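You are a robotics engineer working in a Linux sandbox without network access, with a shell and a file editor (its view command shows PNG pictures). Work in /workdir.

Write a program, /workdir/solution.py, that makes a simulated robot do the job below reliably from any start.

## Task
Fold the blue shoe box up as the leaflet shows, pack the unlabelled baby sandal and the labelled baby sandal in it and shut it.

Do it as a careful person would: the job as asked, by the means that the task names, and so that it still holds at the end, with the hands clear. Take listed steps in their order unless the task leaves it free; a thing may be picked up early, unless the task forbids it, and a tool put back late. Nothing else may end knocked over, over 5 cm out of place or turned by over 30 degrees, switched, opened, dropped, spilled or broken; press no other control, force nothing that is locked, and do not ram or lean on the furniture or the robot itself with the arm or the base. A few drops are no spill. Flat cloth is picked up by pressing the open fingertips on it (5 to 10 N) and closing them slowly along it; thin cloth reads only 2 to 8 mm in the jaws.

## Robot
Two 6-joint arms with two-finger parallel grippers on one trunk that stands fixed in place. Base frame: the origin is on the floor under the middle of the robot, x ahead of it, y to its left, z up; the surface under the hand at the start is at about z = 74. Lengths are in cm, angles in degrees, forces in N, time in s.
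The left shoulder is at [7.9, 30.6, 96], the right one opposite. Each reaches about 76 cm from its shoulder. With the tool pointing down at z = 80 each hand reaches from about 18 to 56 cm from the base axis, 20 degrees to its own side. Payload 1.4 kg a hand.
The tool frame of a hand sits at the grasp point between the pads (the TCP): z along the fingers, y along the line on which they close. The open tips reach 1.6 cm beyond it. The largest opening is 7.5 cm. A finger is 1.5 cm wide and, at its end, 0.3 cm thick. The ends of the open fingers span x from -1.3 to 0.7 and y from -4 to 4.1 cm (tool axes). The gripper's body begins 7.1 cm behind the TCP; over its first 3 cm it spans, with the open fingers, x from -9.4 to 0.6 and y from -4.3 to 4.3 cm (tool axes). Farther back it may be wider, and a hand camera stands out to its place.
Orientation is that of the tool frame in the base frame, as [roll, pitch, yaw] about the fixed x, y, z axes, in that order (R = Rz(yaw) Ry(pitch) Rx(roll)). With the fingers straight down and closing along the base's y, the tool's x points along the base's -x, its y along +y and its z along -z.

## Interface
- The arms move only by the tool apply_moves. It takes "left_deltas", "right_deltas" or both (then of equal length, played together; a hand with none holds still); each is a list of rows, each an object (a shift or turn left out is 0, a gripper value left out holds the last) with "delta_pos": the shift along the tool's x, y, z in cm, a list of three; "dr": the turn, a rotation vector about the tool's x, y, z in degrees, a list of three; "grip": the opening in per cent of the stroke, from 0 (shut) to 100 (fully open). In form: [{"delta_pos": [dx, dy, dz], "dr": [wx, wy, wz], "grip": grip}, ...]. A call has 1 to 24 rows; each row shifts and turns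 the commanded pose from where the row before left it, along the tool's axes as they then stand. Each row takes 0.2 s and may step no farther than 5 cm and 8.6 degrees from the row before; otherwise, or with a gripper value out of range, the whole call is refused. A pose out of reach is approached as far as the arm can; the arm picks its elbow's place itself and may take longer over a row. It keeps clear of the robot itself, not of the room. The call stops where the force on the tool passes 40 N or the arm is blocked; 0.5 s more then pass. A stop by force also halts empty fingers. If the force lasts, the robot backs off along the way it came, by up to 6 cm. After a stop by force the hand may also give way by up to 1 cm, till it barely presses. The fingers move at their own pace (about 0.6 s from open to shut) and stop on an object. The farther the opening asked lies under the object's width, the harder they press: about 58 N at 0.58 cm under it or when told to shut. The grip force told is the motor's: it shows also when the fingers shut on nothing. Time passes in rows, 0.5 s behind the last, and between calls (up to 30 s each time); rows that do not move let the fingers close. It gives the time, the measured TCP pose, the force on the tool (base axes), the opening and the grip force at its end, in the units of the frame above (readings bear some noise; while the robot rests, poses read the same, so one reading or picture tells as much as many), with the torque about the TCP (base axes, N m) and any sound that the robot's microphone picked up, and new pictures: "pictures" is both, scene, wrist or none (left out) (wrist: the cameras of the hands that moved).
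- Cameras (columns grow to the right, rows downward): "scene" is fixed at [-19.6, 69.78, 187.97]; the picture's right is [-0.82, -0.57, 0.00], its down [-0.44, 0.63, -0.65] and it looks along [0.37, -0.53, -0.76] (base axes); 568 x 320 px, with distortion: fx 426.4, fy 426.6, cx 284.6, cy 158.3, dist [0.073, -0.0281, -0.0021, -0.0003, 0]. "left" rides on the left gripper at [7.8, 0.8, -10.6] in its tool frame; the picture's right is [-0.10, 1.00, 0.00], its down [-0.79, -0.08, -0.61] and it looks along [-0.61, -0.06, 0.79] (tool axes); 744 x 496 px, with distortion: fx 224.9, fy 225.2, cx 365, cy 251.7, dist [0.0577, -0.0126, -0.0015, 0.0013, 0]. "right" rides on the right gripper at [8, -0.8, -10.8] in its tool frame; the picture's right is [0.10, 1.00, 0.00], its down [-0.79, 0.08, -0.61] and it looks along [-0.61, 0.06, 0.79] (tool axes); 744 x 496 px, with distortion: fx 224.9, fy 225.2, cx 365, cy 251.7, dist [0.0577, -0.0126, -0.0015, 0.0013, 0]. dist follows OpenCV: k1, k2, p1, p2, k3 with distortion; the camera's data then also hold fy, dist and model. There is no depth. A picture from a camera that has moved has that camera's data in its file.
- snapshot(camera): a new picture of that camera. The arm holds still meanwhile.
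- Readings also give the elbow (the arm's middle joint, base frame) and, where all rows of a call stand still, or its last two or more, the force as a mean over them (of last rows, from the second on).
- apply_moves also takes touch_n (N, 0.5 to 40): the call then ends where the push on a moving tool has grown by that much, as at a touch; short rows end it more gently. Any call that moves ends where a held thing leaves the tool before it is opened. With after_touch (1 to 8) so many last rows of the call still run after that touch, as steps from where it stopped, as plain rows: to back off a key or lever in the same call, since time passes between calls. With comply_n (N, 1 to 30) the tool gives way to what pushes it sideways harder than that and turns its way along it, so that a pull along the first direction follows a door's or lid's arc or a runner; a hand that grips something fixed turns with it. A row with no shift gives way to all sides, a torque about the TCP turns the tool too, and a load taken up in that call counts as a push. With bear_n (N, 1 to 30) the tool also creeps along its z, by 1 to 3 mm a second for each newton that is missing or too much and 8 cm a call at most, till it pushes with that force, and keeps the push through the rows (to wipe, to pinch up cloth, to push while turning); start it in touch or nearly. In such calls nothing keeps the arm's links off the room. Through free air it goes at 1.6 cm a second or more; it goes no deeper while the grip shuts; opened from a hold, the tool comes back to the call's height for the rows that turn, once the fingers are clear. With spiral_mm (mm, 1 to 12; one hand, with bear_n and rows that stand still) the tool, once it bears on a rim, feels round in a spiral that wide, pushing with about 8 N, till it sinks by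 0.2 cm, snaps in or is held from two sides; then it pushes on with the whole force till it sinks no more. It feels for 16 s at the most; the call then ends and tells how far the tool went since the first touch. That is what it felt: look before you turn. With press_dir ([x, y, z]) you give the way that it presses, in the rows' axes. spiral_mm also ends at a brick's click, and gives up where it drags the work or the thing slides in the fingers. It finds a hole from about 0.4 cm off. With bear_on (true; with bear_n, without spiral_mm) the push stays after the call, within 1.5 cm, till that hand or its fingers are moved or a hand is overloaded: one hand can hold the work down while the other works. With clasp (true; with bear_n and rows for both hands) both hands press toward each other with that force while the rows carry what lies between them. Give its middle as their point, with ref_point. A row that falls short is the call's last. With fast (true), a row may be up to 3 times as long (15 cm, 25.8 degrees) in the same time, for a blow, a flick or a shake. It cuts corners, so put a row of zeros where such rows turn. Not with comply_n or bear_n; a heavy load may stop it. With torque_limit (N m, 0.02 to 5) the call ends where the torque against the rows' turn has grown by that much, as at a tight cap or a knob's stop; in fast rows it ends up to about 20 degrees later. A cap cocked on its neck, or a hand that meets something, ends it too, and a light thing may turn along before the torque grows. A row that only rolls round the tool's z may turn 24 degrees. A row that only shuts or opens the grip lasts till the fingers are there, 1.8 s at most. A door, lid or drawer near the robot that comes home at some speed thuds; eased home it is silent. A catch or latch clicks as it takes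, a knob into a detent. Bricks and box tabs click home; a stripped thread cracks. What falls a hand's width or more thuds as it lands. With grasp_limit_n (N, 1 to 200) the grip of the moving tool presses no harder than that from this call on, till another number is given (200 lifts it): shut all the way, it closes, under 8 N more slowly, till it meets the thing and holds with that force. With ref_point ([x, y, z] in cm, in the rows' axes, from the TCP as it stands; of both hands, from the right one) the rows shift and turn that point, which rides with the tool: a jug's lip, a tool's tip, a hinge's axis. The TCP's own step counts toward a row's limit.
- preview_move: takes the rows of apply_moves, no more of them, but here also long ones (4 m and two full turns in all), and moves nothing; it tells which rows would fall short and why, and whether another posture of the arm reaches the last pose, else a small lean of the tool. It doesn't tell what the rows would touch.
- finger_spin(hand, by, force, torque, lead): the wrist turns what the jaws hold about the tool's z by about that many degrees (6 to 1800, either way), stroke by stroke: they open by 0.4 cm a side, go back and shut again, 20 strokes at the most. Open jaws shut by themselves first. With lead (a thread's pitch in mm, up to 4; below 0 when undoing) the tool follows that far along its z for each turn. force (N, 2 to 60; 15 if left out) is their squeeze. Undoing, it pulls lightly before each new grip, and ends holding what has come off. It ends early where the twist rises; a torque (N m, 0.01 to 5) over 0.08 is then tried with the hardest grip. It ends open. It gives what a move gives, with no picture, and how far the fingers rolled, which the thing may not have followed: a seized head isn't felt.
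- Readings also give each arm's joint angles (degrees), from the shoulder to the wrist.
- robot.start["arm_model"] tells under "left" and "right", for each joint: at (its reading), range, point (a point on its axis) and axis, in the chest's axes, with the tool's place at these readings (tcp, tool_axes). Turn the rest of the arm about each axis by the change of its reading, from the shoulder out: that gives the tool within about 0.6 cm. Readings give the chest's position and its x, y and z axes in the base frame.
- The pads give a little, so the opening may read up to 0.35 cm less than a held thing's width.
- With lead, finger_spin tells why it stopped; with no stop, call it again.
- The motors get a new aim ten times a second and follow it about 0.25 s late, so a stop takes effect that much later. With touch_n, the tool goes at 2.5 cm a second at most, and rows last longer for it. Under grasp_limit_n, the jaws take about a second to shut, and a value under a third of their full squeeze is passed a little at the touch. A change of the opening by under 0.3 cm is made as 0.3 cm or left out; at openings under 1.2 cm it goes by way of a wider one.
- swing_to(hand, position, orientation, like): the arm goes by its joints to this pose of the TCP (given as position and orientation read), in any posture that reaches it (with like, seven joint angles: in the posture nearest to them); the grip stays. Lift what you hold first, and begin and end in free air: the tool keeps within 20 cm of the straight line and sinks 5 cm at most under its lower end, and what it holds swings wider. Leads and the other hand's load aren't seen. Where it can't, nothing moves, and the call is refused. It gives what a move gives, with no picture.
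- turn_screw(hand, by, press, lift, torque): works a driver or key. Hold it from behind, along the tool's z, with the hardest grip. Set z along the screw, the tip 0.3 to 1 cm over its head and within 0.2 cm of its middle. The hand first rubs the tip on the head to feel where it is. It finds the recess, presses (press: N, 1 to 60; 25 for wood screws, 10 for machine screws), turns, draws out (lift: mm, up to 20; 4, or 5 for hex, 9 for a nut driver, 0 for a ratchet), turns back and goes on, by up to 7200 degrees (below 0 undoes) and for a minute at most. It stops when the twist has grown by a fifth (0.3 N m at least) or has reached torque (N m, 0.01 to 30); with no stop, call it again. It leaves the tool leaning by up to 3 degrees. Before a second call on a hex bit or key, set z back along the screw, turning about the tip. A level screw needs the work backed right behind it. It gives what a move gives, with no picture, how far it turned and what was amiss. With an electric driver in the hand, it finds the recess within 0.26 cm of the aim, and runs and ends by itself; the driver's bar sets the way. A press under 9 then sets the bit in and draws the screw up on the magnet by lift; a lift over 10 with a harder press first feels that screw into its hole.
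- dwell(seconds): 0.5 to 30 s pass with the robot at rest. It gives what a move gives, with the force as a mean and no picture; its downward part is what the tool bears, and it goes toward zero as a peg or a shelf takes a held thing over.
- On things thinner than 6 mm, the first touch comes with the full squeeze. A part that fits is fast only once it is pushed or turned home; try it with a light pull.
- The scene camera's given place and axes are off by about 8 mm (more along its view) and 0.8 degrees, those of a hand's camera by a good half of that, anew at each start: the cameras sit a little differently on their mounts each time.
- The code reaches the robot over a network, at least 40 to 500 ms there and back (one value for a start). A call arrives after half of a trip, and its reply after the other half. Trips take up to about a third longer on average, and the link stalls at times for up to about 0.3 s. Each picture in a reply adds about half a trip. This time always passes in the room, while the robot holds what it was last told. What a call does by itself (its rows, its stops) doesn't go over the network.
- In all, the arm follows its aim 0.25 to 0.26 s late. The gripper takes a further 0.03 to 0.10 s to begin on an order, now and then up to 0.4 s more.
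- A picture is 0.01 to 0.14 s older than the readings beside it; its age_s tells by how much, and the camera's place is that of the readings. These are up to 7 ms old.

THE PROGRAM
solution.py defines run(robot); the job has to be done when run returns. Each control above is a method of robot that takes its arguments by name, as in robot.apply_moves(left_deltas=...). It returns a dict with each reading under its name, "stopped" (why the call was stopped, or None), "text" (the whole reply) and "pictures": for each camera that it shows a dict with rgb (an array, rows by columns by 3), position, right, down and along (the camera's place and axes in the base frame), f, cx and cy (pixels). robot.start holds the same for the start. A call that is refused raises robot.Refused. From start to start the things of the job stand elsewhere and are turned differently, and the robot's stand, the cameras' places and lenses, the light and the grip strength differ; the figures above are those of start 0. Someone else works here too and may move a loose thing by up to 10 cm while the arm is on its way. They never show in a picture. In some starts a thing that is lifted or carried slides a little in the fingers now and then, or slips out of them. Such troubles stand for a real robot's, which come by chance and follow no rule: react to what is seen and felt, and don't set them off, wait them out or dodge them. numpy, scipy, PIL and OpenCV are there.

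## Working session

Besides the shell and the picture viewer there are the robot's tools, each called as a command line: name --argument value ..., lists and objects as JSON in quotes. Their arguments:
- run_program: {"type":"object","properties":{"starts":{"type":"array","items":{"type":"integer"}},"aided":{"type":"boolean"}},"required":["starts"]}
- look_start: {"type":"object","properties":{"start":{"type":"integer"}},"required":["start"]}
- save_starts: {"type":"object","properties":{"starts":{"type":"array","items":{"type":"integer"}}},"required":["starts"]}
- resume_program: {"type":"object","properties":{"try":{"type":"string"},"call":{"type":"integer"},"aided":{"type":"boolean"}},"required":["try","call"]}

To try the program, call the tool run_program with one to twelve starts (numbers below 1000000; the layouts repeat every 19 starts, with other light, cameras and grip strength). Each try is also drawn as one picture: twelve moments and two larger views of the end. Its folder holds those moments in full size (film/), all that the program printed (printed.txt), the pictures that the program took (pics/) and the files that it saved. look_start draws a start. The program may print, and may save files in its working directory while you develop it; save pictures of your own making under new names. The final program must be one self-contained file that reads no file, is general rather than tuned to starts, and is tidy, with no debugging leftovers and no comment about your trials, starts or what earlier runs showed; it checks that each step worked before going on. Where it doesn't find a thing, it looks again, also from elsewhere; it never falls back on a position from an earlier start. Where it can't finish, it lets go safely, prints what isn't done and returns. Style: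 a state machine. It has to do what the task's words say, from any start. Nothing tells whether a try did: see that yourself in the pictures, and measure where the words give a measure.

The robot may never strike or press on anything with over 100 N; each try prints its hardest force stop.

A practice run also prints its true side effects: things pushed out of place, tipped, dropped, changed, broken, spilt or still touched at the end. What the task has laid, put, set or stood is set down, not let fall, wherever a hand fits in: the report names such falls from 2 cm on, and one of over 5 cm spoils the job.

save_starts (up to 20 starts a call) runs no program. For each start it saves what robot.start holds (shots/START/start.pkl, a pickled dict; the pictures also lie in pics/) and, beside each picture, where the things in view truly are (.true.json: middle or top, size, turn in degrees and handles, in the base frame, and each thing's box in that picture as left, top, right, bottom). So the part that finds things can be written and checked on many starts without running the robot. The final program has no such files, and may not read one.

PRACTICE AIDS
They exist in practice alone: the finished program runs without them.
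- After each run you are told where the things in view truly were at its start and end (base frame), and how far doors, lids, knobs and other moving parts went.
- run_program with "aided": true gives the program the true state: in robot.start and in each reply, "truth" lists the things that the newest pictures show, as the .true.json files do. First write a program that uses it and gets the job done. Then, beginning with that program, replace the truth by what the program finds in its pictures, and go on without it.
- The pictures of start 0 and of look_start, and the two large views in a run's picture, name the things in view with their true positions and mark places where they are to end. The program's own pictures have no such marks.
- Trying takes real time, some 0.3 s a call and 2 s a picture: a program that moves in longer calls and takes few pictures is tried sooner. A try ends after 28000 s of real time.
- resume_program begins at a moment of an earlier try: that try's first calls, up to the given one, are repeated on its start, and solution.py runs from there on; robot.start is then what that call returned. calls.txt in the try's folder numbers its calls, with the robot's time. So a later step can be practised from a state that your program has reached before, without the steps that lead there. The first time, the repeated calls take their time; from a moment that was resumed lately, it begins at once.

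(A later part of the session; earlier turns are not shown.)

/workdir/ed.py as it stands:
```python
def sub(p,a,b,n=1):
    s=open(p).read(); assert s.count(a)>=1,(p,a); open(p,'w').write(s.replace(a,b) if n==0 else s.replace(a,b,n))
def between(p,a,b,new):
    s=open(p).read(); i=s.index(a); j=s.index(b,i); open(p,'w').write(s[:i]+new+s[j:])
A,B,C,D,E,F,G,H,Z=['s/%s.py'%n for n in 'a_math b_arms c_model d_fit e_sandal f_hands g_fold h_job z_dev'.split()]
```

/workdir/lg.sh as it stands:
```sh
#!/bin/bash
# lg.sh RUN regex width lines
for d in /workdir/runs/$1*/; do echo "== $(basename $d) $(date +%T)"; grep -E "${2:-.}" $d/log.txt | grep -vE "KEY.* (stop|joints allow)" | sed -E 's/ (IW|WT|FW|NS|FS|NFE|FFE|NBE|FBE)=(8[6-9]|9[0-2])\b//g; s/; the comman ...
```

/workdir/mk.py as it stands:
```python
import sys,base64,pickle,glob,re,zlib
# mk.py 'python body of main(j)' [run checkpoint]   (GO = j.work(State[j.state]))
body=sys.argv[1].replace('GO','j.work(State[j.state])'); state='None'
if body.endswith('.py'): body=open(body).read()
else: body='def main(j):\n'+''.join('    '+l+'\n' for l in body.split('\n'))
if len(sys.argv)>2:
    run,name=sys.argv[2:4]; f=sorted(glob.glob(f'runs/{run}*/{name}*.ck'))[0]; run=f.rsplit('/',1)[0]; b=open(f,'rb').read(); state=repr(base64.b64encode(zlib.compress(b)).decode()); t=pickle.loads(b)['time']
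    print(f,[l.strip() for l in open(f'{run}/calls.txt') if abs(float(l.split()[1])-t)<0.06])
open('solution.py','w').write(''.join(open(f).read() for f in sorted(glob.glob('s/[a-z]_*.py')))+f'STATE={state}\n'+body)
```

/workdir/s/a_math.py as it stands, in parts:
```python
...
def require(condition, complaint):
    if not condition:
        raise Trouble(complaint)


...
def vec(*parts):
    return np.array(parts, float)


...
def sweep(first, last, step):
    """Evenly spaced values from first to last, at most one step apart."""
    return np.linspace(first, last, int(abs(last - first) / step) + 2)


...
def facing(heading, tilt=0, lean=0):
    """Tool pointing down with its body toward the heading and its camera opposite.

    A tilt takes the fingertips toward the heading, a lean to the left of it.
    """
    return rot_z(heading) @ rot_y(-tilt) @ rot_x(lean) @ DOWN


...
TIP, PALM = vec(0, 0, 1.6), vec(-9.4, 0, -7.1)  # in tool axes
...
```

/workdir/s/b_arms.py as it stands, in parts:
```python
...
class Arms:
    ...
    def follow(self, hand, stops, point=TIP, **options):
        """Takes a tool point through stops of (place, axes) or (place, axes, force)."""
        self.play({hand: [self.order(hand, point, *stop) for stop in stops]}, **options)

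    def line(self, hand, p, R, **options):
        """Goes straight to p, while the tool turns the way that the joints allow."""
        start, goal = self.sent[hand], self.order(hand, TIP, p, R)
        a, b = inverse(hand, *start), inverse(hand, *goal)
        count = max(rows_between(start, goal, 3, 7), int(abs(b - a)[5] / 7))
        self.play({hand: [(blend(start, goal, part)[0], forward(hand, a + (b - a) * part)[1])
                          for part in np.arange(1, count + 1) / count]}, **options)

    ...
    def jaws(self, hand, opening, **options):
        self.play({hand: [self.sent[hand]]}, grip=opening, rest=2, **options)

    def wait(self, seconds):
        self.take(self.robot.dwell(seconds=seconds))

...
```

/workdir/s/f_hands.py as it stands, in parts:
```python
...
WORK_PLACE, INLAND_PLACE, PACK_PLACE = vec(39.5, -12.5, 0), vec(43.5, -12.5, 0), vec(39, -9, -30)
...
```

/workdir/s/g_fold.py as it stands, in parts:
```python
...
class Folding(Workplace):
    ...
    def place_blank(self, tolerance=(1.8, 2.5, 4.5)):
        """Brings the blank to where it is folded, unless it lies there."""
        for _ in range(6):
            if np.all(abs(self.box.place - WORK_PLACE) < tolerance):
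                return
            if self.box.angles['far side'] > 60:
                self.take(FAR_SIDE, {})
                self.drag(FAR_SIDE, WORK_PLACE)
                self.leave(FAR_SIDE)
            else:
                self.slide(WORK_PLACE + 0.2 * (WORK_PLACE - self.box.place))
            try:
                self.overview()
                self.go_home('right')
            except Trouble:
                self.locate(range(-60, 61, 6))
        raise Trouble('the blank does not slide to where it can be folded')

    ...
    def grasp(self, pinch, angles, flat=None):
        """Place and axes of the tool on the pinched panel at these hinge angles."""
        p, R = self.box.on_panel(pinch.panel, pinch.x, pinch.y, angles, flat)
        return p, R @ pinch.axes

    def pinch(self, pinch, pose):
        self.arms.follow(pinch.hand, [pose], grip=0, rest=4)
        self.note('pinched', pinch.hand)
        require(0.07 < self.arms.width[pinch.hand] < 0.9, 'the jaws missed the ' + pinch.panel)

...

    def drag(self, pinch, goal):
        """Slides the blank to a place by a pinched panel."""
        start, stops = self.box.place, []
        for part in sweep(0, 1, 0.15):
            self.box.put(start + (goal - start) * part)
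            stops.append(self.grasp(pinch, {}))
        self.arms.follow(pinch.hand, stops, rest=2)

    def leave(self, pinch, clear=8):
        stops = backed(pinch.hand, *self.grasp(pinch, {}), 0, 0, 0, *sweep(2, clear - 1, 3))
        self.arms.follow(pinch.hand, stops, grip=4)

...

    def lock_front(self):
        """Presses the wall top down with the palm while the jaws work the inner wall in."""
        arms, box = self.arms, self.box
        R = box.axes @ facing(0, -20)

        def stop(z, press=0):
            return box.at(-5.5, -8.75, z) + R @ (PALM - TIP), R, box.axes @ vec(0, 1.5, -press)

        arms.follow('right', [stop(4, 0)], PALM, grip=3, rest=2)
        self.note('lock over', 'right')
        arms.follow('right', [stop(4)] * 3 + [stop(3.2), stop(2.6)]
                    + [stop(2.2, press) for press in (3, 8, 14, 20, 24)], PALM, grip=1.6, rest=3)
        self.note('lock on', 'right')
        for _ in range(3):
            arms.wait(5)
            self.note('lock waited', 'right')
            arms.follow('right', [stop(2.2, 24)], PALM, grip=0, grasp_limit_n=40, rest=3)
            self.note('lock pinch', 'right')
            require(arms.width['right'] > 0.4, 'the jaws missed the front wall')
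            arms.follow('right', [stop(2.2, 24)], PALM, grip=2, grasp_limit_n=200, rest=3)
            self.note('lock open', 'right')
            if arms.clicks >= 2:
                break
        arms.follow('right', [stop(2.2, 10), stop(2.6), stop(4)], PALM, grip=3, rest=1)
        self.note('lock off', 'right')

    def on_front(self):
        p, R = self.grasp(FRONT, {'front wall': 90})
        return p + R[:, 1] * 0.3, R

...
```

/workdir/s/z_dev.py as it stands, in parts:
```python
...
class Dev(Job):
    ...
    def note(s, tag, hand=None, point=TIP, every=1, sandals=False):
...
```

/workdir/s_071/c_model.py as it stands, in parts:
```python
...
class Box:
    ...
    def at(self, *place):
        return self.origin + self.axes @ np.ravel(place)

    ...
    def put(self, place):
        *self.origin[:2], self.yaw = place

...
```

```bash
cd /workdir && ./lg.sh 077_start2 '.' 150 200 | tail -8; ./lg.sh 077_start8 'held|half|creased|roll 8[89]|lock|STOP|KEY|TROUB|CHECK|calib' 150 60;  ./lg.sh 077_start6 'held|half|creased|roll 8[89]|lock|STOP|KEY|TROUB|CHECK|calib' 150 80
```

```text
## lock waited 914.5 r (-6.2 -8.6 2.5) lag (-3.1 -0.6 -3.5) w 1.96 (36.5 -12.7 -2.0 0.0) WT=81
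## lock pinch 916.2 r (-6.1 -8.6 2.5) lag (-3.1 -0.6 -3.4) w 1.44 (36.5 -12.7 -2.0 0.0) WT=79
## lock open 917.8 r (-6.1 -8.7 2.6) lag (-3.1 -0.5 -3.5) w 2.02 (36.5 -12.7 -2.0 0.0) WT=81
## lock off 919.2 r (-5.7 -8.3 3.7) lag (0.3 0.0 0.3) w 3.04 (36.5 -12.7 -2.0 0.0) IW=82 WT=71
look 61 r 922.7 267/9 e0.7  FW=47 WT=49 IW=56 | dA NBE=5 FW=-5 box (37.5 -12.3 -2.1) err (1.0 0.4 -0.1)
## TROUBLE FRONT: the tabs do not go home 922.7 (36.5 -12.7 -2.0 0.0) IW=54 WT=48 FW=51
   at require:23 < front:1702 < work:1833
HALT 922.7 IW=54 WT=48 FW=51
== 077_start8 10:02:35
CHECKPOINT search1 0.0 
CHECKPOINT calibrate2 11.2 
calib 8 [1.2 2.7 1.9 0.6 1.2 0.8 0.9 0.9] 74.08 (48.9 -16.0 34.3) err (0.1 -0.9 -1.7)
CHECKPOINT lay_out3 52.4 
calib 16 [1.2 2.8 1.8 0.7 1.1 1.2 0.9 1.3 1.8 1.9 3.  1.8 1.2 2.  1.2 1.9] 74.21 (40.1 -12.6 0.6) err (0.3 -0.7 -1.4)
CHECKPOINT far_side4 160.8 
## held 16 169.7 l (11.8 6.9 -0.2) lag (-5.1 4.8 -7.8) w 0.0 (39.8 -11.8 2.0 0.0) 
CHECKPOINT ajar_far5 208.9 
## held 18 216.8 l (-3.2 7.7 -0.2) lag (-4.6 6.4 -6.2) w 0.0 (40.0 -12.0 3.0 0.0) FS=8
## half 228.8 r (13.0 -4.5 3.1) lag (-5.1 0.1 -0.9) w 7.51 (39.6 -12.1 1.0 0.0) FS=38
## creased 242.9 r (4.3 -4.1 2.2) lag (-6.3 -1.2 -2.5) w 3.04 (39.5 -12.1 1.0 0.0) FBE=-20 FS=145 FFE=-20
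CHECKPOINT near_side6 257.1 
## held 21 276.5 l (-11.1 4.3 0.2) lag (-5.0 7.0 -6.6) w 0.0 (43.0 -11.5 1.0 0.0) FBE=-6 FS=85 FFE=-7
CHECKPOINT ajar_near7 310.3 
## held 17 318.8 l (1.2 6.7 0.1) lag (-5.0 6.2 -7.0) w 0.0 (40.2 -11.8 2.0 0.0) NS=9 FBE=-6 FFE=-6
## half 331.1 r (-13.2 -4.3 2.8) lag (5.2 1.3 1.1) w 7.51 (40.7 -11.8 3.0 0.0) NS=37 FBE=-6 FFE=-6
## creased 345.1 r (-4.2 -3.8 2.8) lag (1.2 -0.5 -0.9) w 3.06 (40.8 -11.8 4.0 0.0) NFE=-15 NS=144 NBE=-15 FBE=-6 FFE=-6
CHECKPOINT ears8 359.3 
## held 14 365.4 l (-0.2 35.1 -0.1) lag (-0.7 0.5 -2.2) w 0.0 (40.8 -11.8 4.0 0.0) NS=85 FBE=-6 FFE=-6
CHECKPOINT front9 491.4 
CHECKPOINT ajar_front10 523.8 
## held 17 534.6 l (-0.9 4.7 0.2) lag (-4.5 6.5 -6.5) w 0.0 (38.6 -11.8 3.0 0.0) NFE=81 FW=17 FS=84 FFE=82
## roll 89 152 558.8 r (-3.7 -5.9 3.9) lag (-0.2 0.2 -1.5) w 3.4 (38.6 -11.8 3.0 0.0) NS=85 WT=31 IW=106 FS=85
CHECKPOINT rolled11 558.8 
## lock over 560.5 r (-3.8 -7.8 4.2) lag (-1.6 -0.4 -0.2) w 3.04 (38.6 -11.8 3.0 0.0) NS=85 WT=34 IW=108 FS=85
## lock on 564.2 r (-5.0 -8.3 2.3) lag (-4.5 -0.7 -3.6) w 1.69 (38.6 -11.8 3.0 0.0) WT=54 IW=114
## lock waited 570.0 r (-5.0 -8.7 2.1) lag (-4.5 -0.4 -3.4) w 1.58 (38.6 -11.8 3.0 0.0) WT=71 IW=104
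## lock pinch 571.9 r (-5.0 -8.8 2.1) lag (-4.5 -0.3 -3.4) w 0.74 (38.6 -11.8 3.0 0.0) WT=73 IW=108
!! KEY 573.6 heard click, click lock_front:1331
## lock open 573.6 r (-5.0 -8.9 2.0) lag (-4.4 -0.1 -3.3) w 2.02 (38.6 -11.8 3.0 0.0) WT=85 IW=94
## lock off 575.2 r (-5.1 -8.6 3.6) lag (-0.3 0.3 0.3) w 3.02 (38.6 -11.8 3.0 0.0) IW=93
CHECKPOINT back12 588.0 
CHECKPOINT wings13 629.6 
CHECKPOINT flap14 710.9 
CHECKPOINT pack15 749.0 
## TROUBLE PACK: the box is not where it was 780.3 (37.7 -15.1 -22.0 0.0) FL=66 FWi=87 WT=84 IW=96 BW=23 NW=86
CHECKPOINT pack16 800.9 lost
CHECKPOINT shut17 900.9 
== 077_start6 10:02:35
CHECKPOINT search1 0.0 
CHECKPOINT calibrate2 11.7 
calib 8 [1.3 1.6 2.  1.4 1.2 1.1 1.6 1.6] 74.09 (38.9 -12.9 -25.9) err (0.8 0.7 2.1)
CHECKPOINT lay_out3 53.9 
!! KEY 81.4 heard thud scout:1452
calib 16 [1.7 1.4 1.7 1.8 1.2 1.  1.5 1.6 1.2 1.8 2.  1.8 0.9 1.6 1.6 1.4] 74.18 (39.7 -12.5 -1.6) err (0.6 0.8 1.4)
CHECKPOINT far_side4 238.1 
## held 19 247.4 l (11.9 6.9 -0.3) lag (-6.4 5.7 -9.0) w 0.0 (39.1 -13.3 -3.0 0.0) 
CHECKPOINT ajar_far5 287.7 
## held 22 295.8 l (-3.8 7.5 -0.3) lag (-5.4 7.7 -6.9) w 0.0 (39.4 -13.4 -3.0 0.0) FS=8
## half 308.3 r (13.1 -4.4 3.6) lag (-5.2 -0.1 -1.1) w 7.49 (39.3 -13.4 -4.0 0.0) FS=42
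## creased 322.6 r (4.2 -4.3 2.4) lag (-6.2 -1.2 -2.6) w 3.08 (39.2 -13.4 -4.0 0.0) FFE=-28 FS=148 FBE=-28
CHECKPOINT near_side6 337.1 
## held 22 357.2 l (-11.3 4.4 0.1) lag (-5.1 7.2 -6.4) w 0.0 (42.5 -12.8 -2.0 0.0) FFE=-13 FBE=-13
CHECKPOINT ajar_near7 391.9 
## held 20 400.4 l (1.2 6.8 0) lag (-6.0 7.2 -7.7) w 0.0 (39.8 -13.0 -2.0 0.0) FFE=-13 NS=9 FBE=-13
## half 413.5 r (-13.5 -4.0 3.1) lag (5.4 1.1 1.0) w 7.49 (40.0 -13.0 -1.0 0.0) FFE=-13 NS=38 FBE=-13
## creased 427.9 r (-4.9 -4.2 2.6) lag (1.9 -0.1 -0.7) w 3.0 (40.4 -13.0 0.0 0.0) FFE=-13 NFE=-9 NBE=-9 NS=141 FBE=-13
CHECKPOINT ears8 442.6 
## held 14 449.4 l (0.1 35.2 0) lag (-1.0 0.4 -2.3) w 0.0 (40.4 -13.0 0.0 0.0) FFE=-13 NS=84 FBE=-13
CHECKPOINT front9 579.2 
CHECKPOINT ajar_front10 613.7 
## held 21 625.2 l (-0.9 4.9 0.0) lag (-5.7 7.9 -7.2) w 0.0 (37.4 -12.9 0.0 0.0) FW=18 FFE=82 NFE=82 FS=85 NS=84
## roll 88 140 650.9 r (-4.2 -5.0 4.1) lag (0.2 0 -1.0) w 4.22 (37.4 -12.9 0.0 0.0) IW=97 WT=33 FS=84 NS=84
!! STOP 652.8 stopped in row 2 (right hand): the held thing left the tool [] roll_front:1309<front:1695
CHECKPOINT rolled11 656.4 
!! STOP 658.2 stopped in row 2 (right hand): the held thing left the tool [] lock_front:1320<front:1699
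## lock over 662.2 r (-4.8 -7.9 3.8) lag (-0.6 -0.4 0.2) w 2.85 (37.2 -12.9 -1.0 0.0) IW=109 WT=40
!! STOP 664.3 stopped in row 2 (right hand): the held thing left the tool [] lock_front:1322<front:1699
## lock on 669.5 r (-5.6 -8.5 2.6) lag (-3.7 -0.6 -3.7) w 1.48 (37.3 -12.8 0.0 0.0) IW=108 WT=63
## lock waited 675.4 r (-5.6 -8.5 2.5) lag (-3.7 -0.6 -3.5) w 1.44 (37.3 -12.8 0.0 0.0) IW=95 WT=77
## lock pinch 677.2 r (-5.6 -8.6 2.5) lag (-3.7 -0.5 -3.5) w 1.29 (37.3 -12.8 0.0 0.0) IW=98 WT=76
## lock open 679.0 r (-5.6 -8.7 2.5) lag (-3.7 -0.4 -3.6) w 1.98 (37.3 -12.8 0.0 0.0) IW=98 WT=75
## lock waited 684.9 r (-5.6 -8.7 2.5) lag (-3.7 -0.4 -3.6) w 1.98 (37.3 -12.8 0.0 0.0) IW=98 WT=75
## lock pinch 686.7 r (-5.6 -8.6 2.5) lag (-3.7 -0.4 -3.5) w 1.22 (37.3 -12.8 0.0 0.0) IW=101 WT=74
## lock open 688.7 r (-5.6 -8.9 2.5) lag (-3.7 -0.2 -3.6) w 1.98 (37.3 -12.8 0.0 0.0) IW=101 WT=73
## lock waited 694.6 r (-5.6 -8.8 2.5) lag (-3.7 -0.2 -3.6) w 1.98 (37.3 -12.8 0.0 0.0) IW=101 WT=73
## lock pinch 696.4 r (-5.6 -8.7 2.4) lag (-3.7 -0.4 -3.5) w 1.1 (37.3 -12.8 0.0 0.0) IW=103 WT=72
## lock open 698.2 r (-5.6 -8.9 2.5) lag (-3.7 -0.2 -3.5) w 1.98 (37.3 -12.8 0.0 0.0) IW=104 WT=72
## lock off 699.9 r (-5.5 -8.3 3.7) lag (0.1 0.0 0.3) w 3.0 (37.3 -12.8 0.0 0.0) IW=99 WT=58
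## lock over 701.3 r (-5.5 -8.3 3.7) lag (0.1 0 0.3) w 3.0 (37.3 -12.8 0.0 0.0) IW=98 WT=58
## lock on 705.0 r (-6.0 -8.5 2.6) lag (-3.3 -0.6 -3.7) w 1.56 (37.3 -12.8 0.0 0.0) WT=79
## lock waited 710.8 r (-6.0 -8.5 2.6) lag (-3.3 -0.6 -3.7) w 1.56 (37.3 -12.8 0.0 0.0) WT=79
## lock pinch 712.6 r (-6.0 -8.5 2.6) lag (-3.4 -0.6 -3.7) w 1.41 (37.3 -12.8 0.0 0.0) IW=94 WT=78
## lock open 714.3 r (-6.0 -8.7 2.6) lag (-3.3 -0.4 -3.7) w 1.98 (37.3 -12.8 0.0 0.0) IW=95 WT=77
## lock waited 720.1 r (-6.0 -8.7 2.6) lag (-3.3 -0.4 -3.7) w 1.98 (37.3 -12.8 0.0 0.0) IW=94 WT=78
## lock pinch 721.9 r (-5.9 -8.6 2.6) lag (-3.4 -0.5 -3.7) w 1.29 (37.3 -12.8 0.0 0.0) IW=98 WT=75
## lock open 723.6 r (-6.0 -8.7 2.6) lag (-3.3 -0.3 -3.7) w 1.98 (37.3 -12.8 0.0 0.0) IW=98 WT=75
## lock waited 729.4 r (-6.0 -8.7 2.6) lag (-3.3 -0.3 -3.7) w 1.98 (37.3 -12.8 0.0 0.0) IW=98 WT=75
## lock pinch 731.2 r (-6.0 -8.6 2.6) lag (-3.4 -0.4 -3.7) w 1.22 (37.3 -12.8 0.0 0.0) IW=100 WT=74
## lock open 733.1 r (-6.0 -8.8 2.6) lag (-3.3 -0.3 -3.7) w 2.01 (37.3 -12.8 0.0 0.0) IW=100 WT=74
## lock off 734.8 r (-5.6 -8.3 3.6) lag (0.2 0 0.4) w 3.0 (37.3 -12.8 0.0 0.0) IW=97 WT=60
## lock over 736.2 r (-5.6 -8.3 3.6) lag (0.2 0 0.4) w 3.0 (37.3 -12.8 0.0 0.0) IW=97 WT=60
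## lock on 739.7 r (-6.1 -8.7 2.7) lag (-3.3 -0.4 -3.8) w 1.6 (37.3 -12.8 0.0 0.0) IW=106 WT=70
## lock waited 745.6 r (-6.0 -8.7 2.7) lag (-3.3 -0.4 -3.8) w 1.6 (37.3 -12.8 0.0 0.0) IW=106 WT=70
## lock pinch 747.4 r (-6.0 -8.7 2.7) lag (-3.3 -0.3 -3.8) w 0.72 (37.3 -12.8 0.0 0.0) IW=108 WT=72
!! KEY 749.3 heard click, click lock_front:1331
## lock open 749.3 r (-6.1 -8.9 2.5) lag (-3.3 -0.2 -3.6) w 2.01 (37.3 -12.8 0.0 0.0)
## lock off 751.0 r (-5.8 -8.6 3.7) lag (0.4 0.3 0.3) w 3.04 (37.3 -12.8 0.0 0.0)
CHECKPOINT back12 764.7 
CHECKPOINT wings13 806.8 
CHECKPOINT flap14 890.9 
CHECKPOINT pack15 931.8 
CHECKPOINT shut16 1020.4 
## TROUBLE SHUT: the lid does not stay shut 1071.8 (38.7 -7.9 -33.0 0.0) IW=94 NW=87 FL=59 L=48 BW=85 FBE=85 FWi=87
CHECKPOINT shut17 1081.5 lost
## TROUBLE SHUT: the lid does not stay shut 1138.7 (38.7 -7.8 -34.0 0.0) IW=94 NW=87 FL=54 L=35 BW=26 FWi=87
CHECKPOINT shut18 1148.2 lost
## TROUBLE SHUT: the lid does not stay shut 1204.4 (42.9 -12.5 -57.0 0.0) IW=94 NW=87 FL=57 L=46 BW=36 FWi=86
```

```bash
cd /workdir && awk '/CHECKPOINT lay_out3/,/calib 16/' runs/077_start6/log.txt | cut -c1-200 | sed -E 's/lag \([^)]*\) //' ; echo; awk '/CHECKPOINT pack15/,0' runs/077_start8/log.txt | sed -E 's/ (IW|WT|FW|NS|FS|NFE|FFE|NBE|FBE)=(8[3-9]|9[0-6])\b//g; s/lag \([^)]*\) //' | cut -c1-190
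```

```text
CHECKPOINT lay_out3 53.9 
## scouted [(array([48. , 34.3, 74.1]), 56), (array([49.2, 34.1, 74.1]), 63)] 59.3 l (54.0 40.1 20.6) w 7.49 (38.1 -13.6 -28.0 0.0) U(48.8 32.5 2.6 49.0 0.0) L(43.8 -46.7 2.6 -27.0 
## sandal [47.8 33.8 74.1] 51 a73 62.7 l (47.9 34.2 12.3) w 7.49 (38.1 -13.6 -28.0 0.0) U(48.8 32.5 2.6 49.0 0.0) L(43.8 -46.7 2.6 -27.0 0.0)
## around 66.8 l (48.1 33.9 2.2) w 7.49 (38.1 -13.6 -28.0 0.0) U(48.8 32.5 2.6 49.0 0.0) L(43.8 -46.7 2.6 -27.0 0.0)
## lifted 70.4 l (47.8 33.8 4.6) w 4.45 (38.1 -13.6 -28.0 0.0) U(48.9 32.3 5.1 49.0 0.0) L(43.8 -46.7 2.6 -27.0 0.0)
## down 75.3 l (38.0 34.1 2.0) w 4.45 (38.1 -13.6 -28.0 0.0) U(39.0 33.0 2.6 -2.0 0.0) L(43.8 -46.7 2.6 -27.0 0.0)
!! KEY 81.4 heard thud scout:1452
## scouted [(array([37.7, 34. , 74.1]), 5)] 84.3 l (54.0 40.0 20.7) w 7.49 (38.1 -13.6 -28.0 0.0) U(39.0 32.8 2.6 -3.0 0.0) L(43.8 -46.7 2.6 -27.0 0.0)
## scouted [(array([ 45.6, -46. ,  74.1]), 154), (array([ 50.2, -48.2,  74.1]), 105)] 92.6 r (54.1 -40.1 21.7) w 7.49 (38.1 -13.6 -28.0 0.0) U(39.0 32.8 2.6 -3.0 0.0) L(43.8 -46.7 
## sandal [ 45.1 -46.1  74.1] 156 a73 95.4 r (45.5 -46.0 12.9) w 7.49 (38.1 -13.6 -28.0 0.0) U(39.0 32.8 2.6 -3.0 0.0) L(43.8 -46.7 2.6 -27.0 0.0)
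## around 99.4 r (45.1 -46.0 2.3) w 7.49 (38.1 -13.6 -28.0 0.0) U(39.0 32.8 2.6 -3.0 0.0) L(43.8 -46.7 2.6 -27.0 0.0)
## lifted 104.2 r (44.8 -45.8 4.6) w 4.41 (38.1 -13.6 -28.0 0.0) U(39.0 32.8 2.6 -3.0 0.0) L(43.8 -46.3 5.1 -26.0 0.0)
## down 108.3 r (40.0 -52.0 2.1) w 4.41 (38.1 -13.6 -28.0 0.0) U(39.0 32.8 2.6 -3.0 0.0) L(38.8 -52.3 2.6 -2.0 0.0)
## scouted [(array([ 40.4, -51.5,  74.1]), 7)] 117.4 r (54.0 -40.0 21.7) w 7.49 (38.1 -13.6 -28.0 0.0) U(39.0 32.8 2.6 -3.0 0.0) L(38.8 -52.2 2.6 -2.0 0.0)
look 12 r 123.3 231/2 e0.5   | dA  box (38.8 -12.9 -26.1) err (0.7 0.7 1.9)
look 13 r 146.8 216/8 e0.5   | dA  box (39.5 -12.3 -8.6) err (0.6 0.9 2.4)
look 14 r 169.2 230/2 e0.5   | dA  box (39.7 -12.5 -3.1) err (0.5 0.9 1.9)
look 15 r 191.3 233/2 e0.5   | dA  box (39.7 -12.5 -1.7) err (0.6 0.8 1.3)
calib 16 [1.7 1.4 1.7 1.8 1.2 1.  1.5 1.6 1.2 1.8 2.  1.8 0.9 1.6 1.6 1.4] 74.18 (39.7 -12.5 -1.6) err (0.6 0.8 1.4)

CHECKPOINT pack15 749.0 
look 39 r 753.0 247/5 e0.7   | dA FWi=4 NBE=6 WT=6 IW=-6 FBE=4 box (39.8 -9.7 -30.0) err (0.3 -1.3 -1.0)
## contents [] 753.0 r (39.4 -9.1 15.3) w 7.51 (39.5 -8.4 -29.0 0.0) U(62.0 20.9 2.6 -28.0 0.0) L(53.5 -50.7 2.6 41.0 0.0)
## sandal [63.4 19.8 74.2] 151 a71 763.4 l (62.5 20.3 13.0) w 7.45 (39.5 -8.4 -29.0 0.0) U(62.0 20.9 2.6 -28.0 0.0) L(53.5 -50.7 2.6 41.0 0.0)
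## around 767.4 l (63.3 19.9 2.3) w 7.45 (36.9 -11.9 -31.0 18.0) U(62.0 20.9 2.6 -28.0 0.0) L(53.5 -50.7 2.6 41.0 0.0)
## lifted 771.7 l (63.4 20.0 9.8) w 4.52 (36.9 -11.9 -31.0 18.0) U(61.9 21.1 10.2 -31.0 1.0) L(53.5 -50.7 2.6 41.0 0.0)
look 43 l 780.3 128/201 e1.0 BAD  | dA FWi=5 NBE=6 WT=6 IW=-6 BW=5 FBE=4 (37.7 -15.1 -22.0 0.0)
## TROUBLE PACK: the box is not where it was 780.3 (37.7 -15.1 -22.0 0.0) FL=66 FWi=87 BW=23 NW=86
   at require:23 < look:994 < stow:1558 < pack:1773 < work:1833
## down 787.3 l (63.3 19.8 2.2) w 4.52 (37.7 -15.1 -22.0 0.0) U(61.9 20.9 2.7 -31.0 0.0) L(53.5 -50.7 2.6 41.0 0.0)
CHECKPOINT pack16 800.9 lost
look 44 r 804.4 200/274 e1.3 BAD 1.01(44.0 -4.0 -24.0) 0.97(44.0 -4.0 -30.0) 0.59(40.0 -4.0 72.0) | dA FL=5 FWi=-6 NBE=6 FW=4 WT=6 IW=-6 BW=-14 FBE=4 (37.7 -15.1 -22.0 0.0)
look 45 r 812.8 394/64 e0.9  1.55(38.0 -16.0 -24.0) 1.45(40.0 -12.0 -18.0) 0.99(40.0 -4.0 72.0) | dA FWi=8 L=-13 WT=9 BW=8 box (37.9 -16.0 -23.7) err (0.2 -0.9 -1.7)
look 46 r 821.6 251/6 e0.7   | dA FWi=5 L=-13 NBE=6 WT=6 IW=-6 BW=8 FBE=4 box (38.0 -16.4 -23.3) err (0.3 -1.3 -1.3)
## contents [] 821.6 r (37.8 -16.1 15.3) w 7.51 (37.7 -15.1 -22.0 0.0) U(62.0 20.9 2.6 -31.0 0.0) L(53.5 -50.7 2.6 41.0 0.0)
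## sandal [63.4 19.8 74.2] 148 a71 831.9 l (62.2 20.4 13.0) w 7.51 (37.7 -15.1 -22.0 0.0) U(62.0 20.9 2.6 -31.0 0.0) L(53.5 -50.7 2.6 41.0 0.0)
## around 835.6 l (63.1 20.0 2.2) w 7.51 (37.7 -15.1 -22.0 0.0) U(62.0 20.9 2.6 -31.0 0.0) L(53.5 -50.7 2.6 41.0 0.0)
## lifted 840.5 l (63.0 20.0 9.5) w 4.09 (37.7 -15.1 -22.0 0.0) U(62.0 21.3 9.7 -32.0 3.0) L(53.5 -50.7 2.6 41.0 0.0)
look 50 l 849.5 340/2 e0.8   | dA FWi=5 L=-15 NBE=6 WT=6 IW=-6 BW=8 FBE=4 box (38.8 -18.4 -22.0) err (0.1 -0.9 -2.0)
## down 853.0 l (40.3 -14.8 3.5) w 4.09 (38.8 -17.7 -20.0 0.0) U(40.2 -13.6 3.2 -25.0 15.0) L(53.5 -50.7 2.6 41.0 0.0)
look 51 r 865.0 251/5 e0.7   | dA FWi=5 NBE=6 WT=6 IW=-6 FBE=4 box (39.0 -18.8 -22.0) err (0.1 -1.4 -2.0)
## contents [('(-0.7 4.5 0.0)', 166, 88)] 865.0 r (38.6 -18.5 15.4) w 7.51 (38.9 -17.4 -20.0 0.0) U(39.9 -13.5 2.9 -28.0 0.0) L(53.5 -50.7 2.6 41.0 0.0)
## sandal [ 52.2 -52.1  74.2] 40 a74 876.0 r (53.3 -51.7 12.8) w 7.51 (38.9 -17.4 -20.0 0.0) U(39.9 -13.5 2.9 -28.0 0.0) L(53.5 -50.7 2.6 41.0 0.0)
## around 880.0 r (52.1 -52.0 2.3) w 7.51 (38.9 -17.4 -20.0 0.0) U(39.9 -13.5 2.9 -28.0 0.0) L(53.5 -50.7 2.6 41.0 0.0)
## lifted 884.3 r (52.2 -52.0 10.5) w 4.45 (38.9 -17.4 -20.0 0.0) U(39.9 -13.5 2.9 -28.0 0.0) L(53.1 -50.4 10.8 41.0 3.0)
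look 55 r 888.1 242/27 e0.6   | dA FWi=5 NBE=6 WT=6 IW=-6 FBE=5 box (38.3 -18.3 -22.0) err (-0.6 -0.9 -2.0)
## down 891.5 r (37.3 -21.1 2.4) w 4.45 (38.9 -17.4 -20.0 0.0) U(39.9 -13.5 2.9 -28.0 0.0) L(37.7 -20.4 3.0 -20.0 2.0)
look 56 r 900.9 254/10 e0.7   | dA FWi=5 NBE=6 WT=6 IW=-6 FBE=5 box (39.0 -18.7 -21.9) err (0.1 -1.3 -1.9)
## contents [('(0.2 0.5 0.0)', 95, 188)] 900.9 r (38.2 -18.4 15.3) w 7.51 (38.9 -17.4 -20.0 0.0) U(39.9 -13.5 2.9 -28.0 0.0) L(37.5 -20.4 2.9 -18.0 0.0)
CHECKPOINT shut17 900.9 
look 57 l 904.5 383/10 e0.7  BW=23 | dA FWi=5 NBE=6 WT=6 IW=-6 FBE=5 box (39.0 -18.2 -22.2) err (0.1 -0.8 -2.2)
look 58 r 910.1 161/34 e0.9   | dA FWi=5 NBE=6 WT=6 IW=-6 FBE=5 box (38.8 -18.6 -22.1) err (-0.1 -1.2 -2.1)
## lowered 923.6 l (-4.0 0.6 14.6) w 0.0 (38.8 -17.9 -20.0 0.0) FL=65 FWi=87 L=47 BW=90 NW=87
## tucked 929.5 r (0.1 -7.2 7.9) w 4.0 (38.8 -17.8 -18.0 0.0) FL=110 FWi=88 L=79 BW=87 NW=88
## pressed 939.0 l (-4.1 -1.5 6.9) w 0.0 (38.8 -17.7 -18.0 0.0) FL=87 FWi=88 L=93 BW=89 NW=88
look 59 r 948.4 428/29 e0.8  L=90 | dA WT=6 IW=-6 box (38.7 -18.6 -20.2) err (-0.1 -0.9 -2.2)
END 950.8 379 calls 1 troubles FL=87 FWi=88 L=93 BW=89 NW=88
```

```bash
cd /workdir && awk '/CHECKPOINT flap14/,0' runs/077_start6/log.txt | sed -E 's/ (IW|WT|FW|NS|FS|NFE|FFE|NBE|FBE)=(8[3-9]|9[0-6])\b//g' | grep -vE "scouted|sandal|around|lifted" | cut -c1-190
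```

```text
CHECKPOINT flap14 890.9 
## turned 894.4 r (0.3 -8.9 3.6) lag (-0.5 -0.4 -1.5) w 0.72 (39.3 -13.2 -22.0 0.0) NW=87 BW=26 FWi=87
look 44 l 899.8 328/66 e1.0   | dA NBE=5 FBE=4 box (39.9 -13.1 -19.6) err (0.6 0.1 2.4)
## pinched 904.3 l (-3.2 34.0 11.4) lag (0.7 -0.4 -0.0) w 0.15 (39.3 -13.2 -22.0 0.0) NW=87 BW=26 FWi=87
## bent 915.5 l (-2.8 26.9 14.9) lag (0.3 -0.5 -0.5) w 0.15 (39.5 -13.2 -22.0 0.0) NW=87 FL=119 L=3 BW=26 FWi=87
look 45 l 922.7 373/11 e0.7  FL=71 | dA NBE=5 FBE=4 box (40.2 -12.3 -20.5) err (0.7 0.9 1.5)
## turned 928.6 r (0.5 -8.8 3.6) lag (-0.6 -0.8 -1.5) w 0.72 (39.1 -9.8 -31.0 0.0) NW=87 FL=68 BW=26 FWi=87
CHECKPOINT pack15 931.8 
look 46 r 935.8 239/3 e0.8   | dA NBE=5 FBE=4 box (39.1 -9.3 -29.5) err (0.1 0.3 1.5)
## contents [] 935.8 r (39.2 -9.0 15.5) lag (-0.1 -0.1 -0.3) w 7.49 (39.0 -9.6 -31.0 0.0) U(39.0 32.8 2.6 -3.0 0.0) L(38.8 -52.2 2.6 -2.0 0.0)
look 50 l 966.3 276/39 e0.7   | dA NBE=5 BW=-5 FBE=4 box (39.4 -8.9 -29.4) err (0.4 0.8 1.6)
## down 969.9 l (40.5 -4.5 3.3) lag (0.9 -0.3 -1.9) w 3.88 (39.0 -9.7 -31.0 0.0) U(40.8 -5.6 3.0 -30.0 1.0) L(38.8 -52.2 2.6 -2.0 0.0)
look 51 r 981.6 257/3 e0.7   | dA NBE=7 FBE=5 box (39.5 -9.7 -29.2) err (0.4 0.1 1.8)
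## contents [('(-1.0 5.3 0.0)', 174, 92)] 981.6 r (39.3 -8.6 15.4) lag (0.2 -0.2 -0.2) w 7.49 (39.1 -9.8 -31.0 0.0) U(40.9 -5.7 2.9 -30.0 0.0) L(38.8 -52.2 2.6 -2.0 0.0)
look 55 r 1006.5 252/14 e0.7   | dA NBE=7 FBE=5 box (39.2 -9.4 -29.1) err (0.1 0.4 1.9)
## down 1010.2 r (37.7 -11.9 2.3) lag (0.1 -0.3 -0.6) w 4.45 (39.1 -9.8 -31.0 0.0) U(40.9 -5.7 2.9 -30.0 0.0) L(37.3 -12.4 2.9 -30.0 0.0)
look 56 r 1020.4 260/0 e0.7   | dA L=4 NBE=7 BW=-5 FBE=5 box (39.2 -9.6 -29.1) err (0.1 0.2 1.9)
## contents [('(0.8 0.8 0.0)', 95, 200)] 1020.4 r (39.0 -9.2 15.4) lag (0.2 -0.0 -0.2) w 7.49 (39.1 -9.8 -31.0 0.0) U(40.9 -5.7 2.9 -30.0 0.0) L(37.2 -12.4 2.9 -29.0 0.0)
CHECKPOINT shut16 1020.4 
look 57 l 1023.8 393/17 e0.8  BW=25 | dA L=4 NBE=7 FBE=5 box (39.5 -8.9 -29.3) err (0.4 0.9 1.7)
look 58 r 1029.9 226/25 e1.0   | dA NBE=7 FBE=5 box (39.2 -9.7 -29.3) err (0.1 0.1 1.7)
## lowered 1043.6 l (-4.5 1.4 13.5) lag (0.5 -1.8 -1.2) w 0.0 (38.8 -10.3 -30.0 0.0) NW=87 FL=65 L=50 BW=89 FWi=88
## tucked 1049.8 r (0.2 -6.3 10.9) lag (0.2 -0.0 -2.3) w 4.03 (39.3 -9.2 -27.0 0.0) NW=88 FL=88 L=74 BW=87 FWi=88
## pressed 1059.5 l (-5.1 -0.7 7.3) lag (0.7 -0.5 -1.7) w 0.0 (39.2 -9.2 -27.0 0.0) NW=88 FL=25 L=88 BW=90 FWi=88
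look 59 r 1068.8 316/81 e0.9  L=56 | dA WT=4 FL=25 L=7 BW=5 FBE=5 box (38.5 -7.5 -32.7) err (-0.2 0.4 1.3)
## TROUBLE SHUT: the lid does not stay shut 1071.8 (38.7 -7.9 -33.0 0.0) NW=87 FL=59 L=48 BW=85 FWi=87
   at require:23 < shut:1797 < work:1833
CHECKPOINT shut17 1081.5 lost
look 60 r 1085.4 348/26 e0.7  1.33(40.0 -8.0 -36.0) 1.33(40.0 -8.0 -30.0) 1.20(40.0 -8.0 60.0) | dA WT=7 FL=28 L=-6 FS=5 box (39.2 -8.2 -32.0) err (0.5 -0.3 1.0)
look 61 l 1094.7 301/9 e0.9  BW=72 | dA WT=4 FL=31 L=-6 BW=-9 box (39.1 -6.6 -31.8) err (0.4 1.3 1.2)
look 62 r 1101.2 225/57 e1.0   | dA WT=4 FL=31 L=18 BW=27 box (38.7 -7.5 -31.7) err (-0.0 0.3 2.3)
## lowered 1111.4 l (-3.8 -3.6 14.3) lag (-0.2 0.3 -0.4) w 0.0 (38.7 -7.8 -34.0 0.0) NW=87 FL=79 L=69 BW=40 FWi=87
## tucked 1117.6 r (0.5 -6.1 8.8) lag (-0.1 -0.0 -0.1) w 3.99 (38.7 -7.8 -34.0 0.0) NW=87 FL=59 L=51 BW=35 FWi=87
## pressed 1127.3 l (-4.2 -1.4 6.1) lag (-0.1 0.1 -0.3) w 0.0 (38.7 -7.8 -34.0 0.0) NW=87 FL=59 L=51 BW=35 FWi=87
look 63 r 1135.5 415/74 e0.9  L=81 | dA WT=4 FL=31 L=30 BW=64 FBE=4 box (38.8 -7.4 -31.6) err (0.1 0.4 2.4)
## TROUBLE SHUT: the lid does not stay shut 1138.7 (38.7 -7.8 -34.0 0.0) NW=87 FL=54 L=35 BW=26 FWi=87
   at require:23 < shut:1797 < work:1833
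CHECKPOINT shut18 1148.2 lost
look 64 r 1151.6 352/74 e0.8  1.01(40.0 -8.0 -30.0) 0.99(40.0 -8.0 -36.0) 0.84(40.0 -8.0 66.0) | dA WT=7 FL=38 L=46 BW=73 FBE=7 box (38.9 -7.5 -31.9) err (0.2 0.3 2.1)
look 65 l 1160.4 347/102 e0.8  BW=96 | dA WT=4 FL=36 L=46 BW=70 FBE=4 box (39.0 -6.7 -31.9) err (0.3 1.1 2.1)
look 66 r 1166.4 337/61 e0.9   | dA WT=4 FL=36 L=50 BW=70 FBE=4 box (38.6 -7.6 -31.6) err (-0.1 0.2 2.4)
## lowered 1176.9 l (-4.1 -3.4 13.3) lag (0.1 0.1 0.6) w 0.0 (42.9 -12.5 -57.0 0.0) NW=87 FL=60 L=52 BW=41 FWi=86
## tucked 1183.0 r (0.5 -6.1 8.9) lag (0.0 -0.0 -0.1) w 3.99 (42.9 -12.5 -57.0 0.0) NW=87 FL=60 L=51 BW=41 FWi=86
## pressed 1192.7 l (-4.1 -1.5 6.9) lag (-0.2 0.2 -1.1) w 0.0 (42.9 -12.5 -57.0 0.0) NW=87 FL=59 L=50 BW=40 FWi=86
look 67 r 1200.9 312/120 e0.9  L=80 | dA WT=4 FL=33 L=34 BW=54 box (43.0 -11.8 -55.2) err (0.1 0.7 1.8)
## TROUBLE SHUT: the lid does not stay shut 1204.4 (42.9 -12.5 -57.0 0.0) NW=87 FL=57 L=46 BW=36 FWi=86
   at require:23 < shut:1797 < work:1833
HALT 1204.4 NW=87 FL=57 L=46 BW=36 FWi=86
```

```bash
cd /workdir && cat > e1.py <<'EOF'
from ed import *
between(G,"    def lock_front(self):","    def on_front(self):",'''    def lock_front(self):
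        """Pinches the inner wall in, then presses it down with the palm between slack jaws."""
        arms, box = self.arms, self.box
        R = box.axes @ facing(0, -20)

        def work(opening, *rows, **options):
            stops = [(box.at(-5.5, -8.75, z) + R @ (PALM - TIP), R, box.axes @ vec(0, 1.5, -press))
                     for z, press in rows]
            arms.follow('right', stops, PALM, grip=opening, rest=3, **options)
            self.note('lock %s' % opening, 'right')
            require(arms.width['right'] > 0.4, 'the jaws missed the front wall')

        work(3, (4, 0))
        work(1.6, (4, 0), (4, 0), (3.4, 0))
        work(0, (3.4, 0), grasp_limit_n=40)
        work(1.05, (3, 0), (2.6, 0), *((2.2, press) for press in (3, 8, 14, 20, 24)))
        for opening in (1.05, 2):
            arms.wait(3)
            self.note('lock waited', 'right')
            work(0, (2.2, 24))
            work(opening, (2.2, 24))
            if arms.clicks >= 2:
                break
        work(3, (2.2, 10), (2.6, 0), (4, 0), grasp_limit_n=200)

''')
between(G,"    def drag(self, pinch, goal):","    def leave(self",'''    def drag(self, pinch, goal):
        """Slides the blank to a place by a pinched panel."""
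        start, stops = self.box.place, []
        for part in sweep(0, 1, 0.15):
            self.box.put(start + (goal - start) * part)
            stops.append(self.grasp(pinch, {}))
        self.arms.follow(pinch.hand, stops, rest=2)
        self.arms.settle(pinch.hand, *stops[-1])

''')
sub(B,"    def line(self, hand, p, R, **options):",'''    def settle(self, hand, p, R, point=TIP):
        """Makes up for what friction has left the hand short of p, along the table."""
        aim = p
        for _ in range(2):
            short = (p - self.at(hand, point)) * (1, 1, 0)
            if np.linalg.norm(short) > 0.4:
                aim = aim + short / max(np.linalg.norm(short) / 1.5, 1)
                self.follow(hand, [(aim, R)], point, rest=2)

    def line(self, hand, p, R, **options):''')
sub(G,"""        for _ in range(6):
            if np.all(abs(self.box.place - WORK_PLACE) < tolerance):""","""        for leniency in (1, 1, 1.1, 1.2, 1.4, 1.6, 1.8):
            if np.all(abs(self.box.place - WORK_PLACE) < vec(*tolerance) * leniency):""")
EOF
python3 e1.py && sed -n 1,176p s/c_model.py | head -120; cat s/e_sandal.py | head -30; python3 mk.py 'j.limit=1; j.until="BACK"; j.arms.clicks=0
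for _ in range(3):
    if j.arms.clicks<2: j.lock_front()' 077_start2 rolled13
```

```text
# ---------------------------------------------------------------- cameras

class Camera:
    def __init__(self, p, R, lens, size):
        self.p, self.R, self.lens, self.size = p, R, lens, size

    @classmethod
    def of(cls, shot):
        lens = vec(shot['f'], shot['fy'], shot['cx'], shot['cy'], *shot['dist'])
        R = np.column_stack([shot['right'], shot['down'], shot['along']])
        return cls(vec(*shot['position']), R, lens, shot['rgb'].shape[1::-1])

    def mirrored(self):
        lens = self.lens.copy()
        lens[2], lens[7] = self.size[0] - 1 - lens[2], -lens[7]
        return Camera(FLIP @ self.p, FLIP @ self.R * vec(-1, 1, 1), lens, self.size)

    def moved(self, change):
        return Camera(self.p + change[:3], from_rotvec(change[3:6]) @ self.R, self.lens, self.size)

    def on(self, p, R):
        """This camera, carried by a frame with the pose p, R."""
        return Camera(p + R @ self.p, R @ self.R, self.lens, self.size)

    def within(self, p, R):
        """This camera, expressed in a frame with the pose p, R."""
        return self.on(-R.T @ p, R.T)

    def project(self, points):
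        fx, fy, cx, cy, k1, k2, p1, p2, k3 = self.lens
        local = (points - self.p) @ self.R
        x, y = np.moveaxis(local[..., :2] / np.maximum(local[..., 2:], 1e-3), -1, 0)
        r2 = np.minimum(x * x + y * y, 4.5)
        gain = 1 + r2 * (k1 + r2 * (k2 + r2 * k3))
        return np.stack([(x * gain + 2 * p1 * x * y + p2 * (r2 + 2 * x * x)) * fx + cx,
                         (y * gain + 2 * p2 * x * y + p1 * (r2 + 2 * y * y)) * fy + cy], -1)

    def rays(self, pixels):
        fx, fy, cx, cy = self.lens[:4]
        matrix = np.array([[fx, 0, cx], [0, fy, cy], [0, 0, 1]])
        flat = cv2.undistortPointsIter(np.asarray(pixels, float).reshape(-1, 1, 2), matrix,
                                       self.lens[4:], None, None, (3, 30, 1e-7)).reshape(-1, 2)
        return np.column_stack([flat, np.ones(len(flat))]) @ self.R.T


# ---------------------------------------------------------------- the box

CARD = 0.17


def both_halves(*corners):
    return list(corners) + [(-x, y) for x, y in corners[::-1]]


def make_panels():
    """Name: (parent, outward direction, corners) on the flat blank; the hinge is at corner 0.

    The base's hinge is the edge on which the tray tips forward.
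    """
    panels = {
        'base': (None, (0, 1), both_halves((8.62, -9.05), (8.62, 9.06))),
        'front wall': ('base', (0, -1), both_halves((8.6, -9.05), (8.6, -15.7))),
        'wall top': ('front wall', (0, -1), both_halves((8.35, -15.7), (8.35, -16.3))),
        'inner wall': ('wall top', (0, -1), both_halves((8.35, -16.3), (8.0, -22.8))),
        'back wall': ('base', (0, 1), both_halves((8.6, 9.06), (8.6, 15.72))),
        'lid': ('back wall', (0, 1), both_halves((8.23, 15.72), (8.23, 32.98))),
        'flap': ('lid', (0, 1), both_halves((7.9, 32.98), (6.7, 38.9)))}
    side = [(8.62, -8.73), (15.3, -8.73), (15.3, 8.73), (8.62, 8.73)]
    ear = [(8.9, 8.76), (15.2, 8.76), (15.2, 12.95), (14.35, 14.76), (8.9, 14.76)]
    wing = [(8.23, 16.15), (9.4, 16.45), (10.6, 17.3), (11.8, 18.6), (13.0, 20.4), (14.2, 22.7),
            (14.2, 30.2), (8.23, 32.6)]
    for name, sx in (('near', -1), ('far', 1)):
        panels[name + ' side'] = ('base', (sx, 0), [(sx * x, y) for x, y in side])
        panels[name + ' wing'] = ('lid', (sx, 0), [(sx * x, y) for x, y in wing])
        for end, sy in (('front', -1), ('back', 1)):
            panels['%s %s ear' % (name, end)] = (name + ' side', (0, sy),
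                                                 [(sx * x, sy * y) for x, y in ear])
    return panels


class Panel:
    def __init__(self, parent, out, corners):
        self.parent = parent
        self.corners = np.column_stack([corners, np.zeros(len(corners))])
        self.hinge = self.corners[0]
        self.axis = np.cross(vec(*out, 0), UP)
        sides = np.roll(self.corners, -1, 0) - self.corners
        lengths = np.linalg.norm(sides, axis=1)
        normals = np.cross(sides / lengths[:, None], UP)
        self.normals = normals * np.sign(normals[0] @ (self.hinge - self.corners.mean(0)))
        self.limits = (self.normals * self.corners).sum(1)
        marks = [(corner + side * part, normal)
                 for corner, side, normal, length in zip(self.corners, sides, self.normals, lengths)
                 if length > 1.1 for part in sweep(0.4, length - 0.4, 0.6) / length]
        self.rim, self.rim_normals = map(np.array, zip(*marks))
        spots = np.mgrid[-15:16:2, -22:39:2, 0:1].reshape(3, -1).T
        self.spots = spots[self.covers(spots)]

    def covers(self, points):
        return (points @ self.normals.T <= self.limits).all(1)

    def distances(self, frame, origin, rays):
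        """How many ray lengths from the origin each ray meets this panel, if at all."""
        p, R = frame
        origin, rays = R.T @ (origin - p), rays @ R
        far = -origin[2] / (rays[:, 2] + 1e-12)
        return np.where(self.covers(origin + rays * far[:, None]) & (far > 0), far, np.inf)


PANELS = {name: Panel(*spec) for name, spec in make_panels().items()}
HINGES = list(PANELS)
ON_TABLE = UP * CARD / 2, np.eye(3)


def cut_rim(name):
    """Which points of a panel's rim lie on a cut edge, not on a crease."""
    panel = PANELS[name]
    joined = [other for key, other in PANELS.items() if key == panel.parent or other.parent == name]
    return ~np.any([other.covers(panel.rim + 0.1 * panel.rim_normals) for other in joined], 0)

# ---------------------------------------------------------------- seeing the sandals

def stadium(half_length, radius, height):
    c, s = cos_sin(np.arange(7.5, 360, 15))
    return np.column_stack([np.sign(c) * (half_length - radius) + radius * c, radius * s,
                            np.full(len(c), height)])


SANDAL = np.vstack([stadium(6.7, 2.8, 0.3), stadium(6.7, 2.8, 1.6), stadium(5.6, 2, 4.3)])


class Sandal(NamedTuple):
    """The spot under a sandal's middle, the heading of its length, and how much of it shows."""
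    p: np.ndarray
    heading: float
    area: float

    def spine(self):
        return self.p + np.outer(np.linspace(-4, 4, 5), rot_z(self.heading)[:, 0])


def on_level(camera, pixels, z):
    rays = camera.rays(pixels)
    return camera.p + rays * ((z - camera.p[2]) / np.minimum(rays[:, 2:], -0.05))


def see_sandals(view, table):
    """The sandals in a view, each fitted to the outline of a green patch."""
    camera, found = view.camera, []
runs/077_start2/rolled13.ck ['359 787.9 s apply_moves']
```

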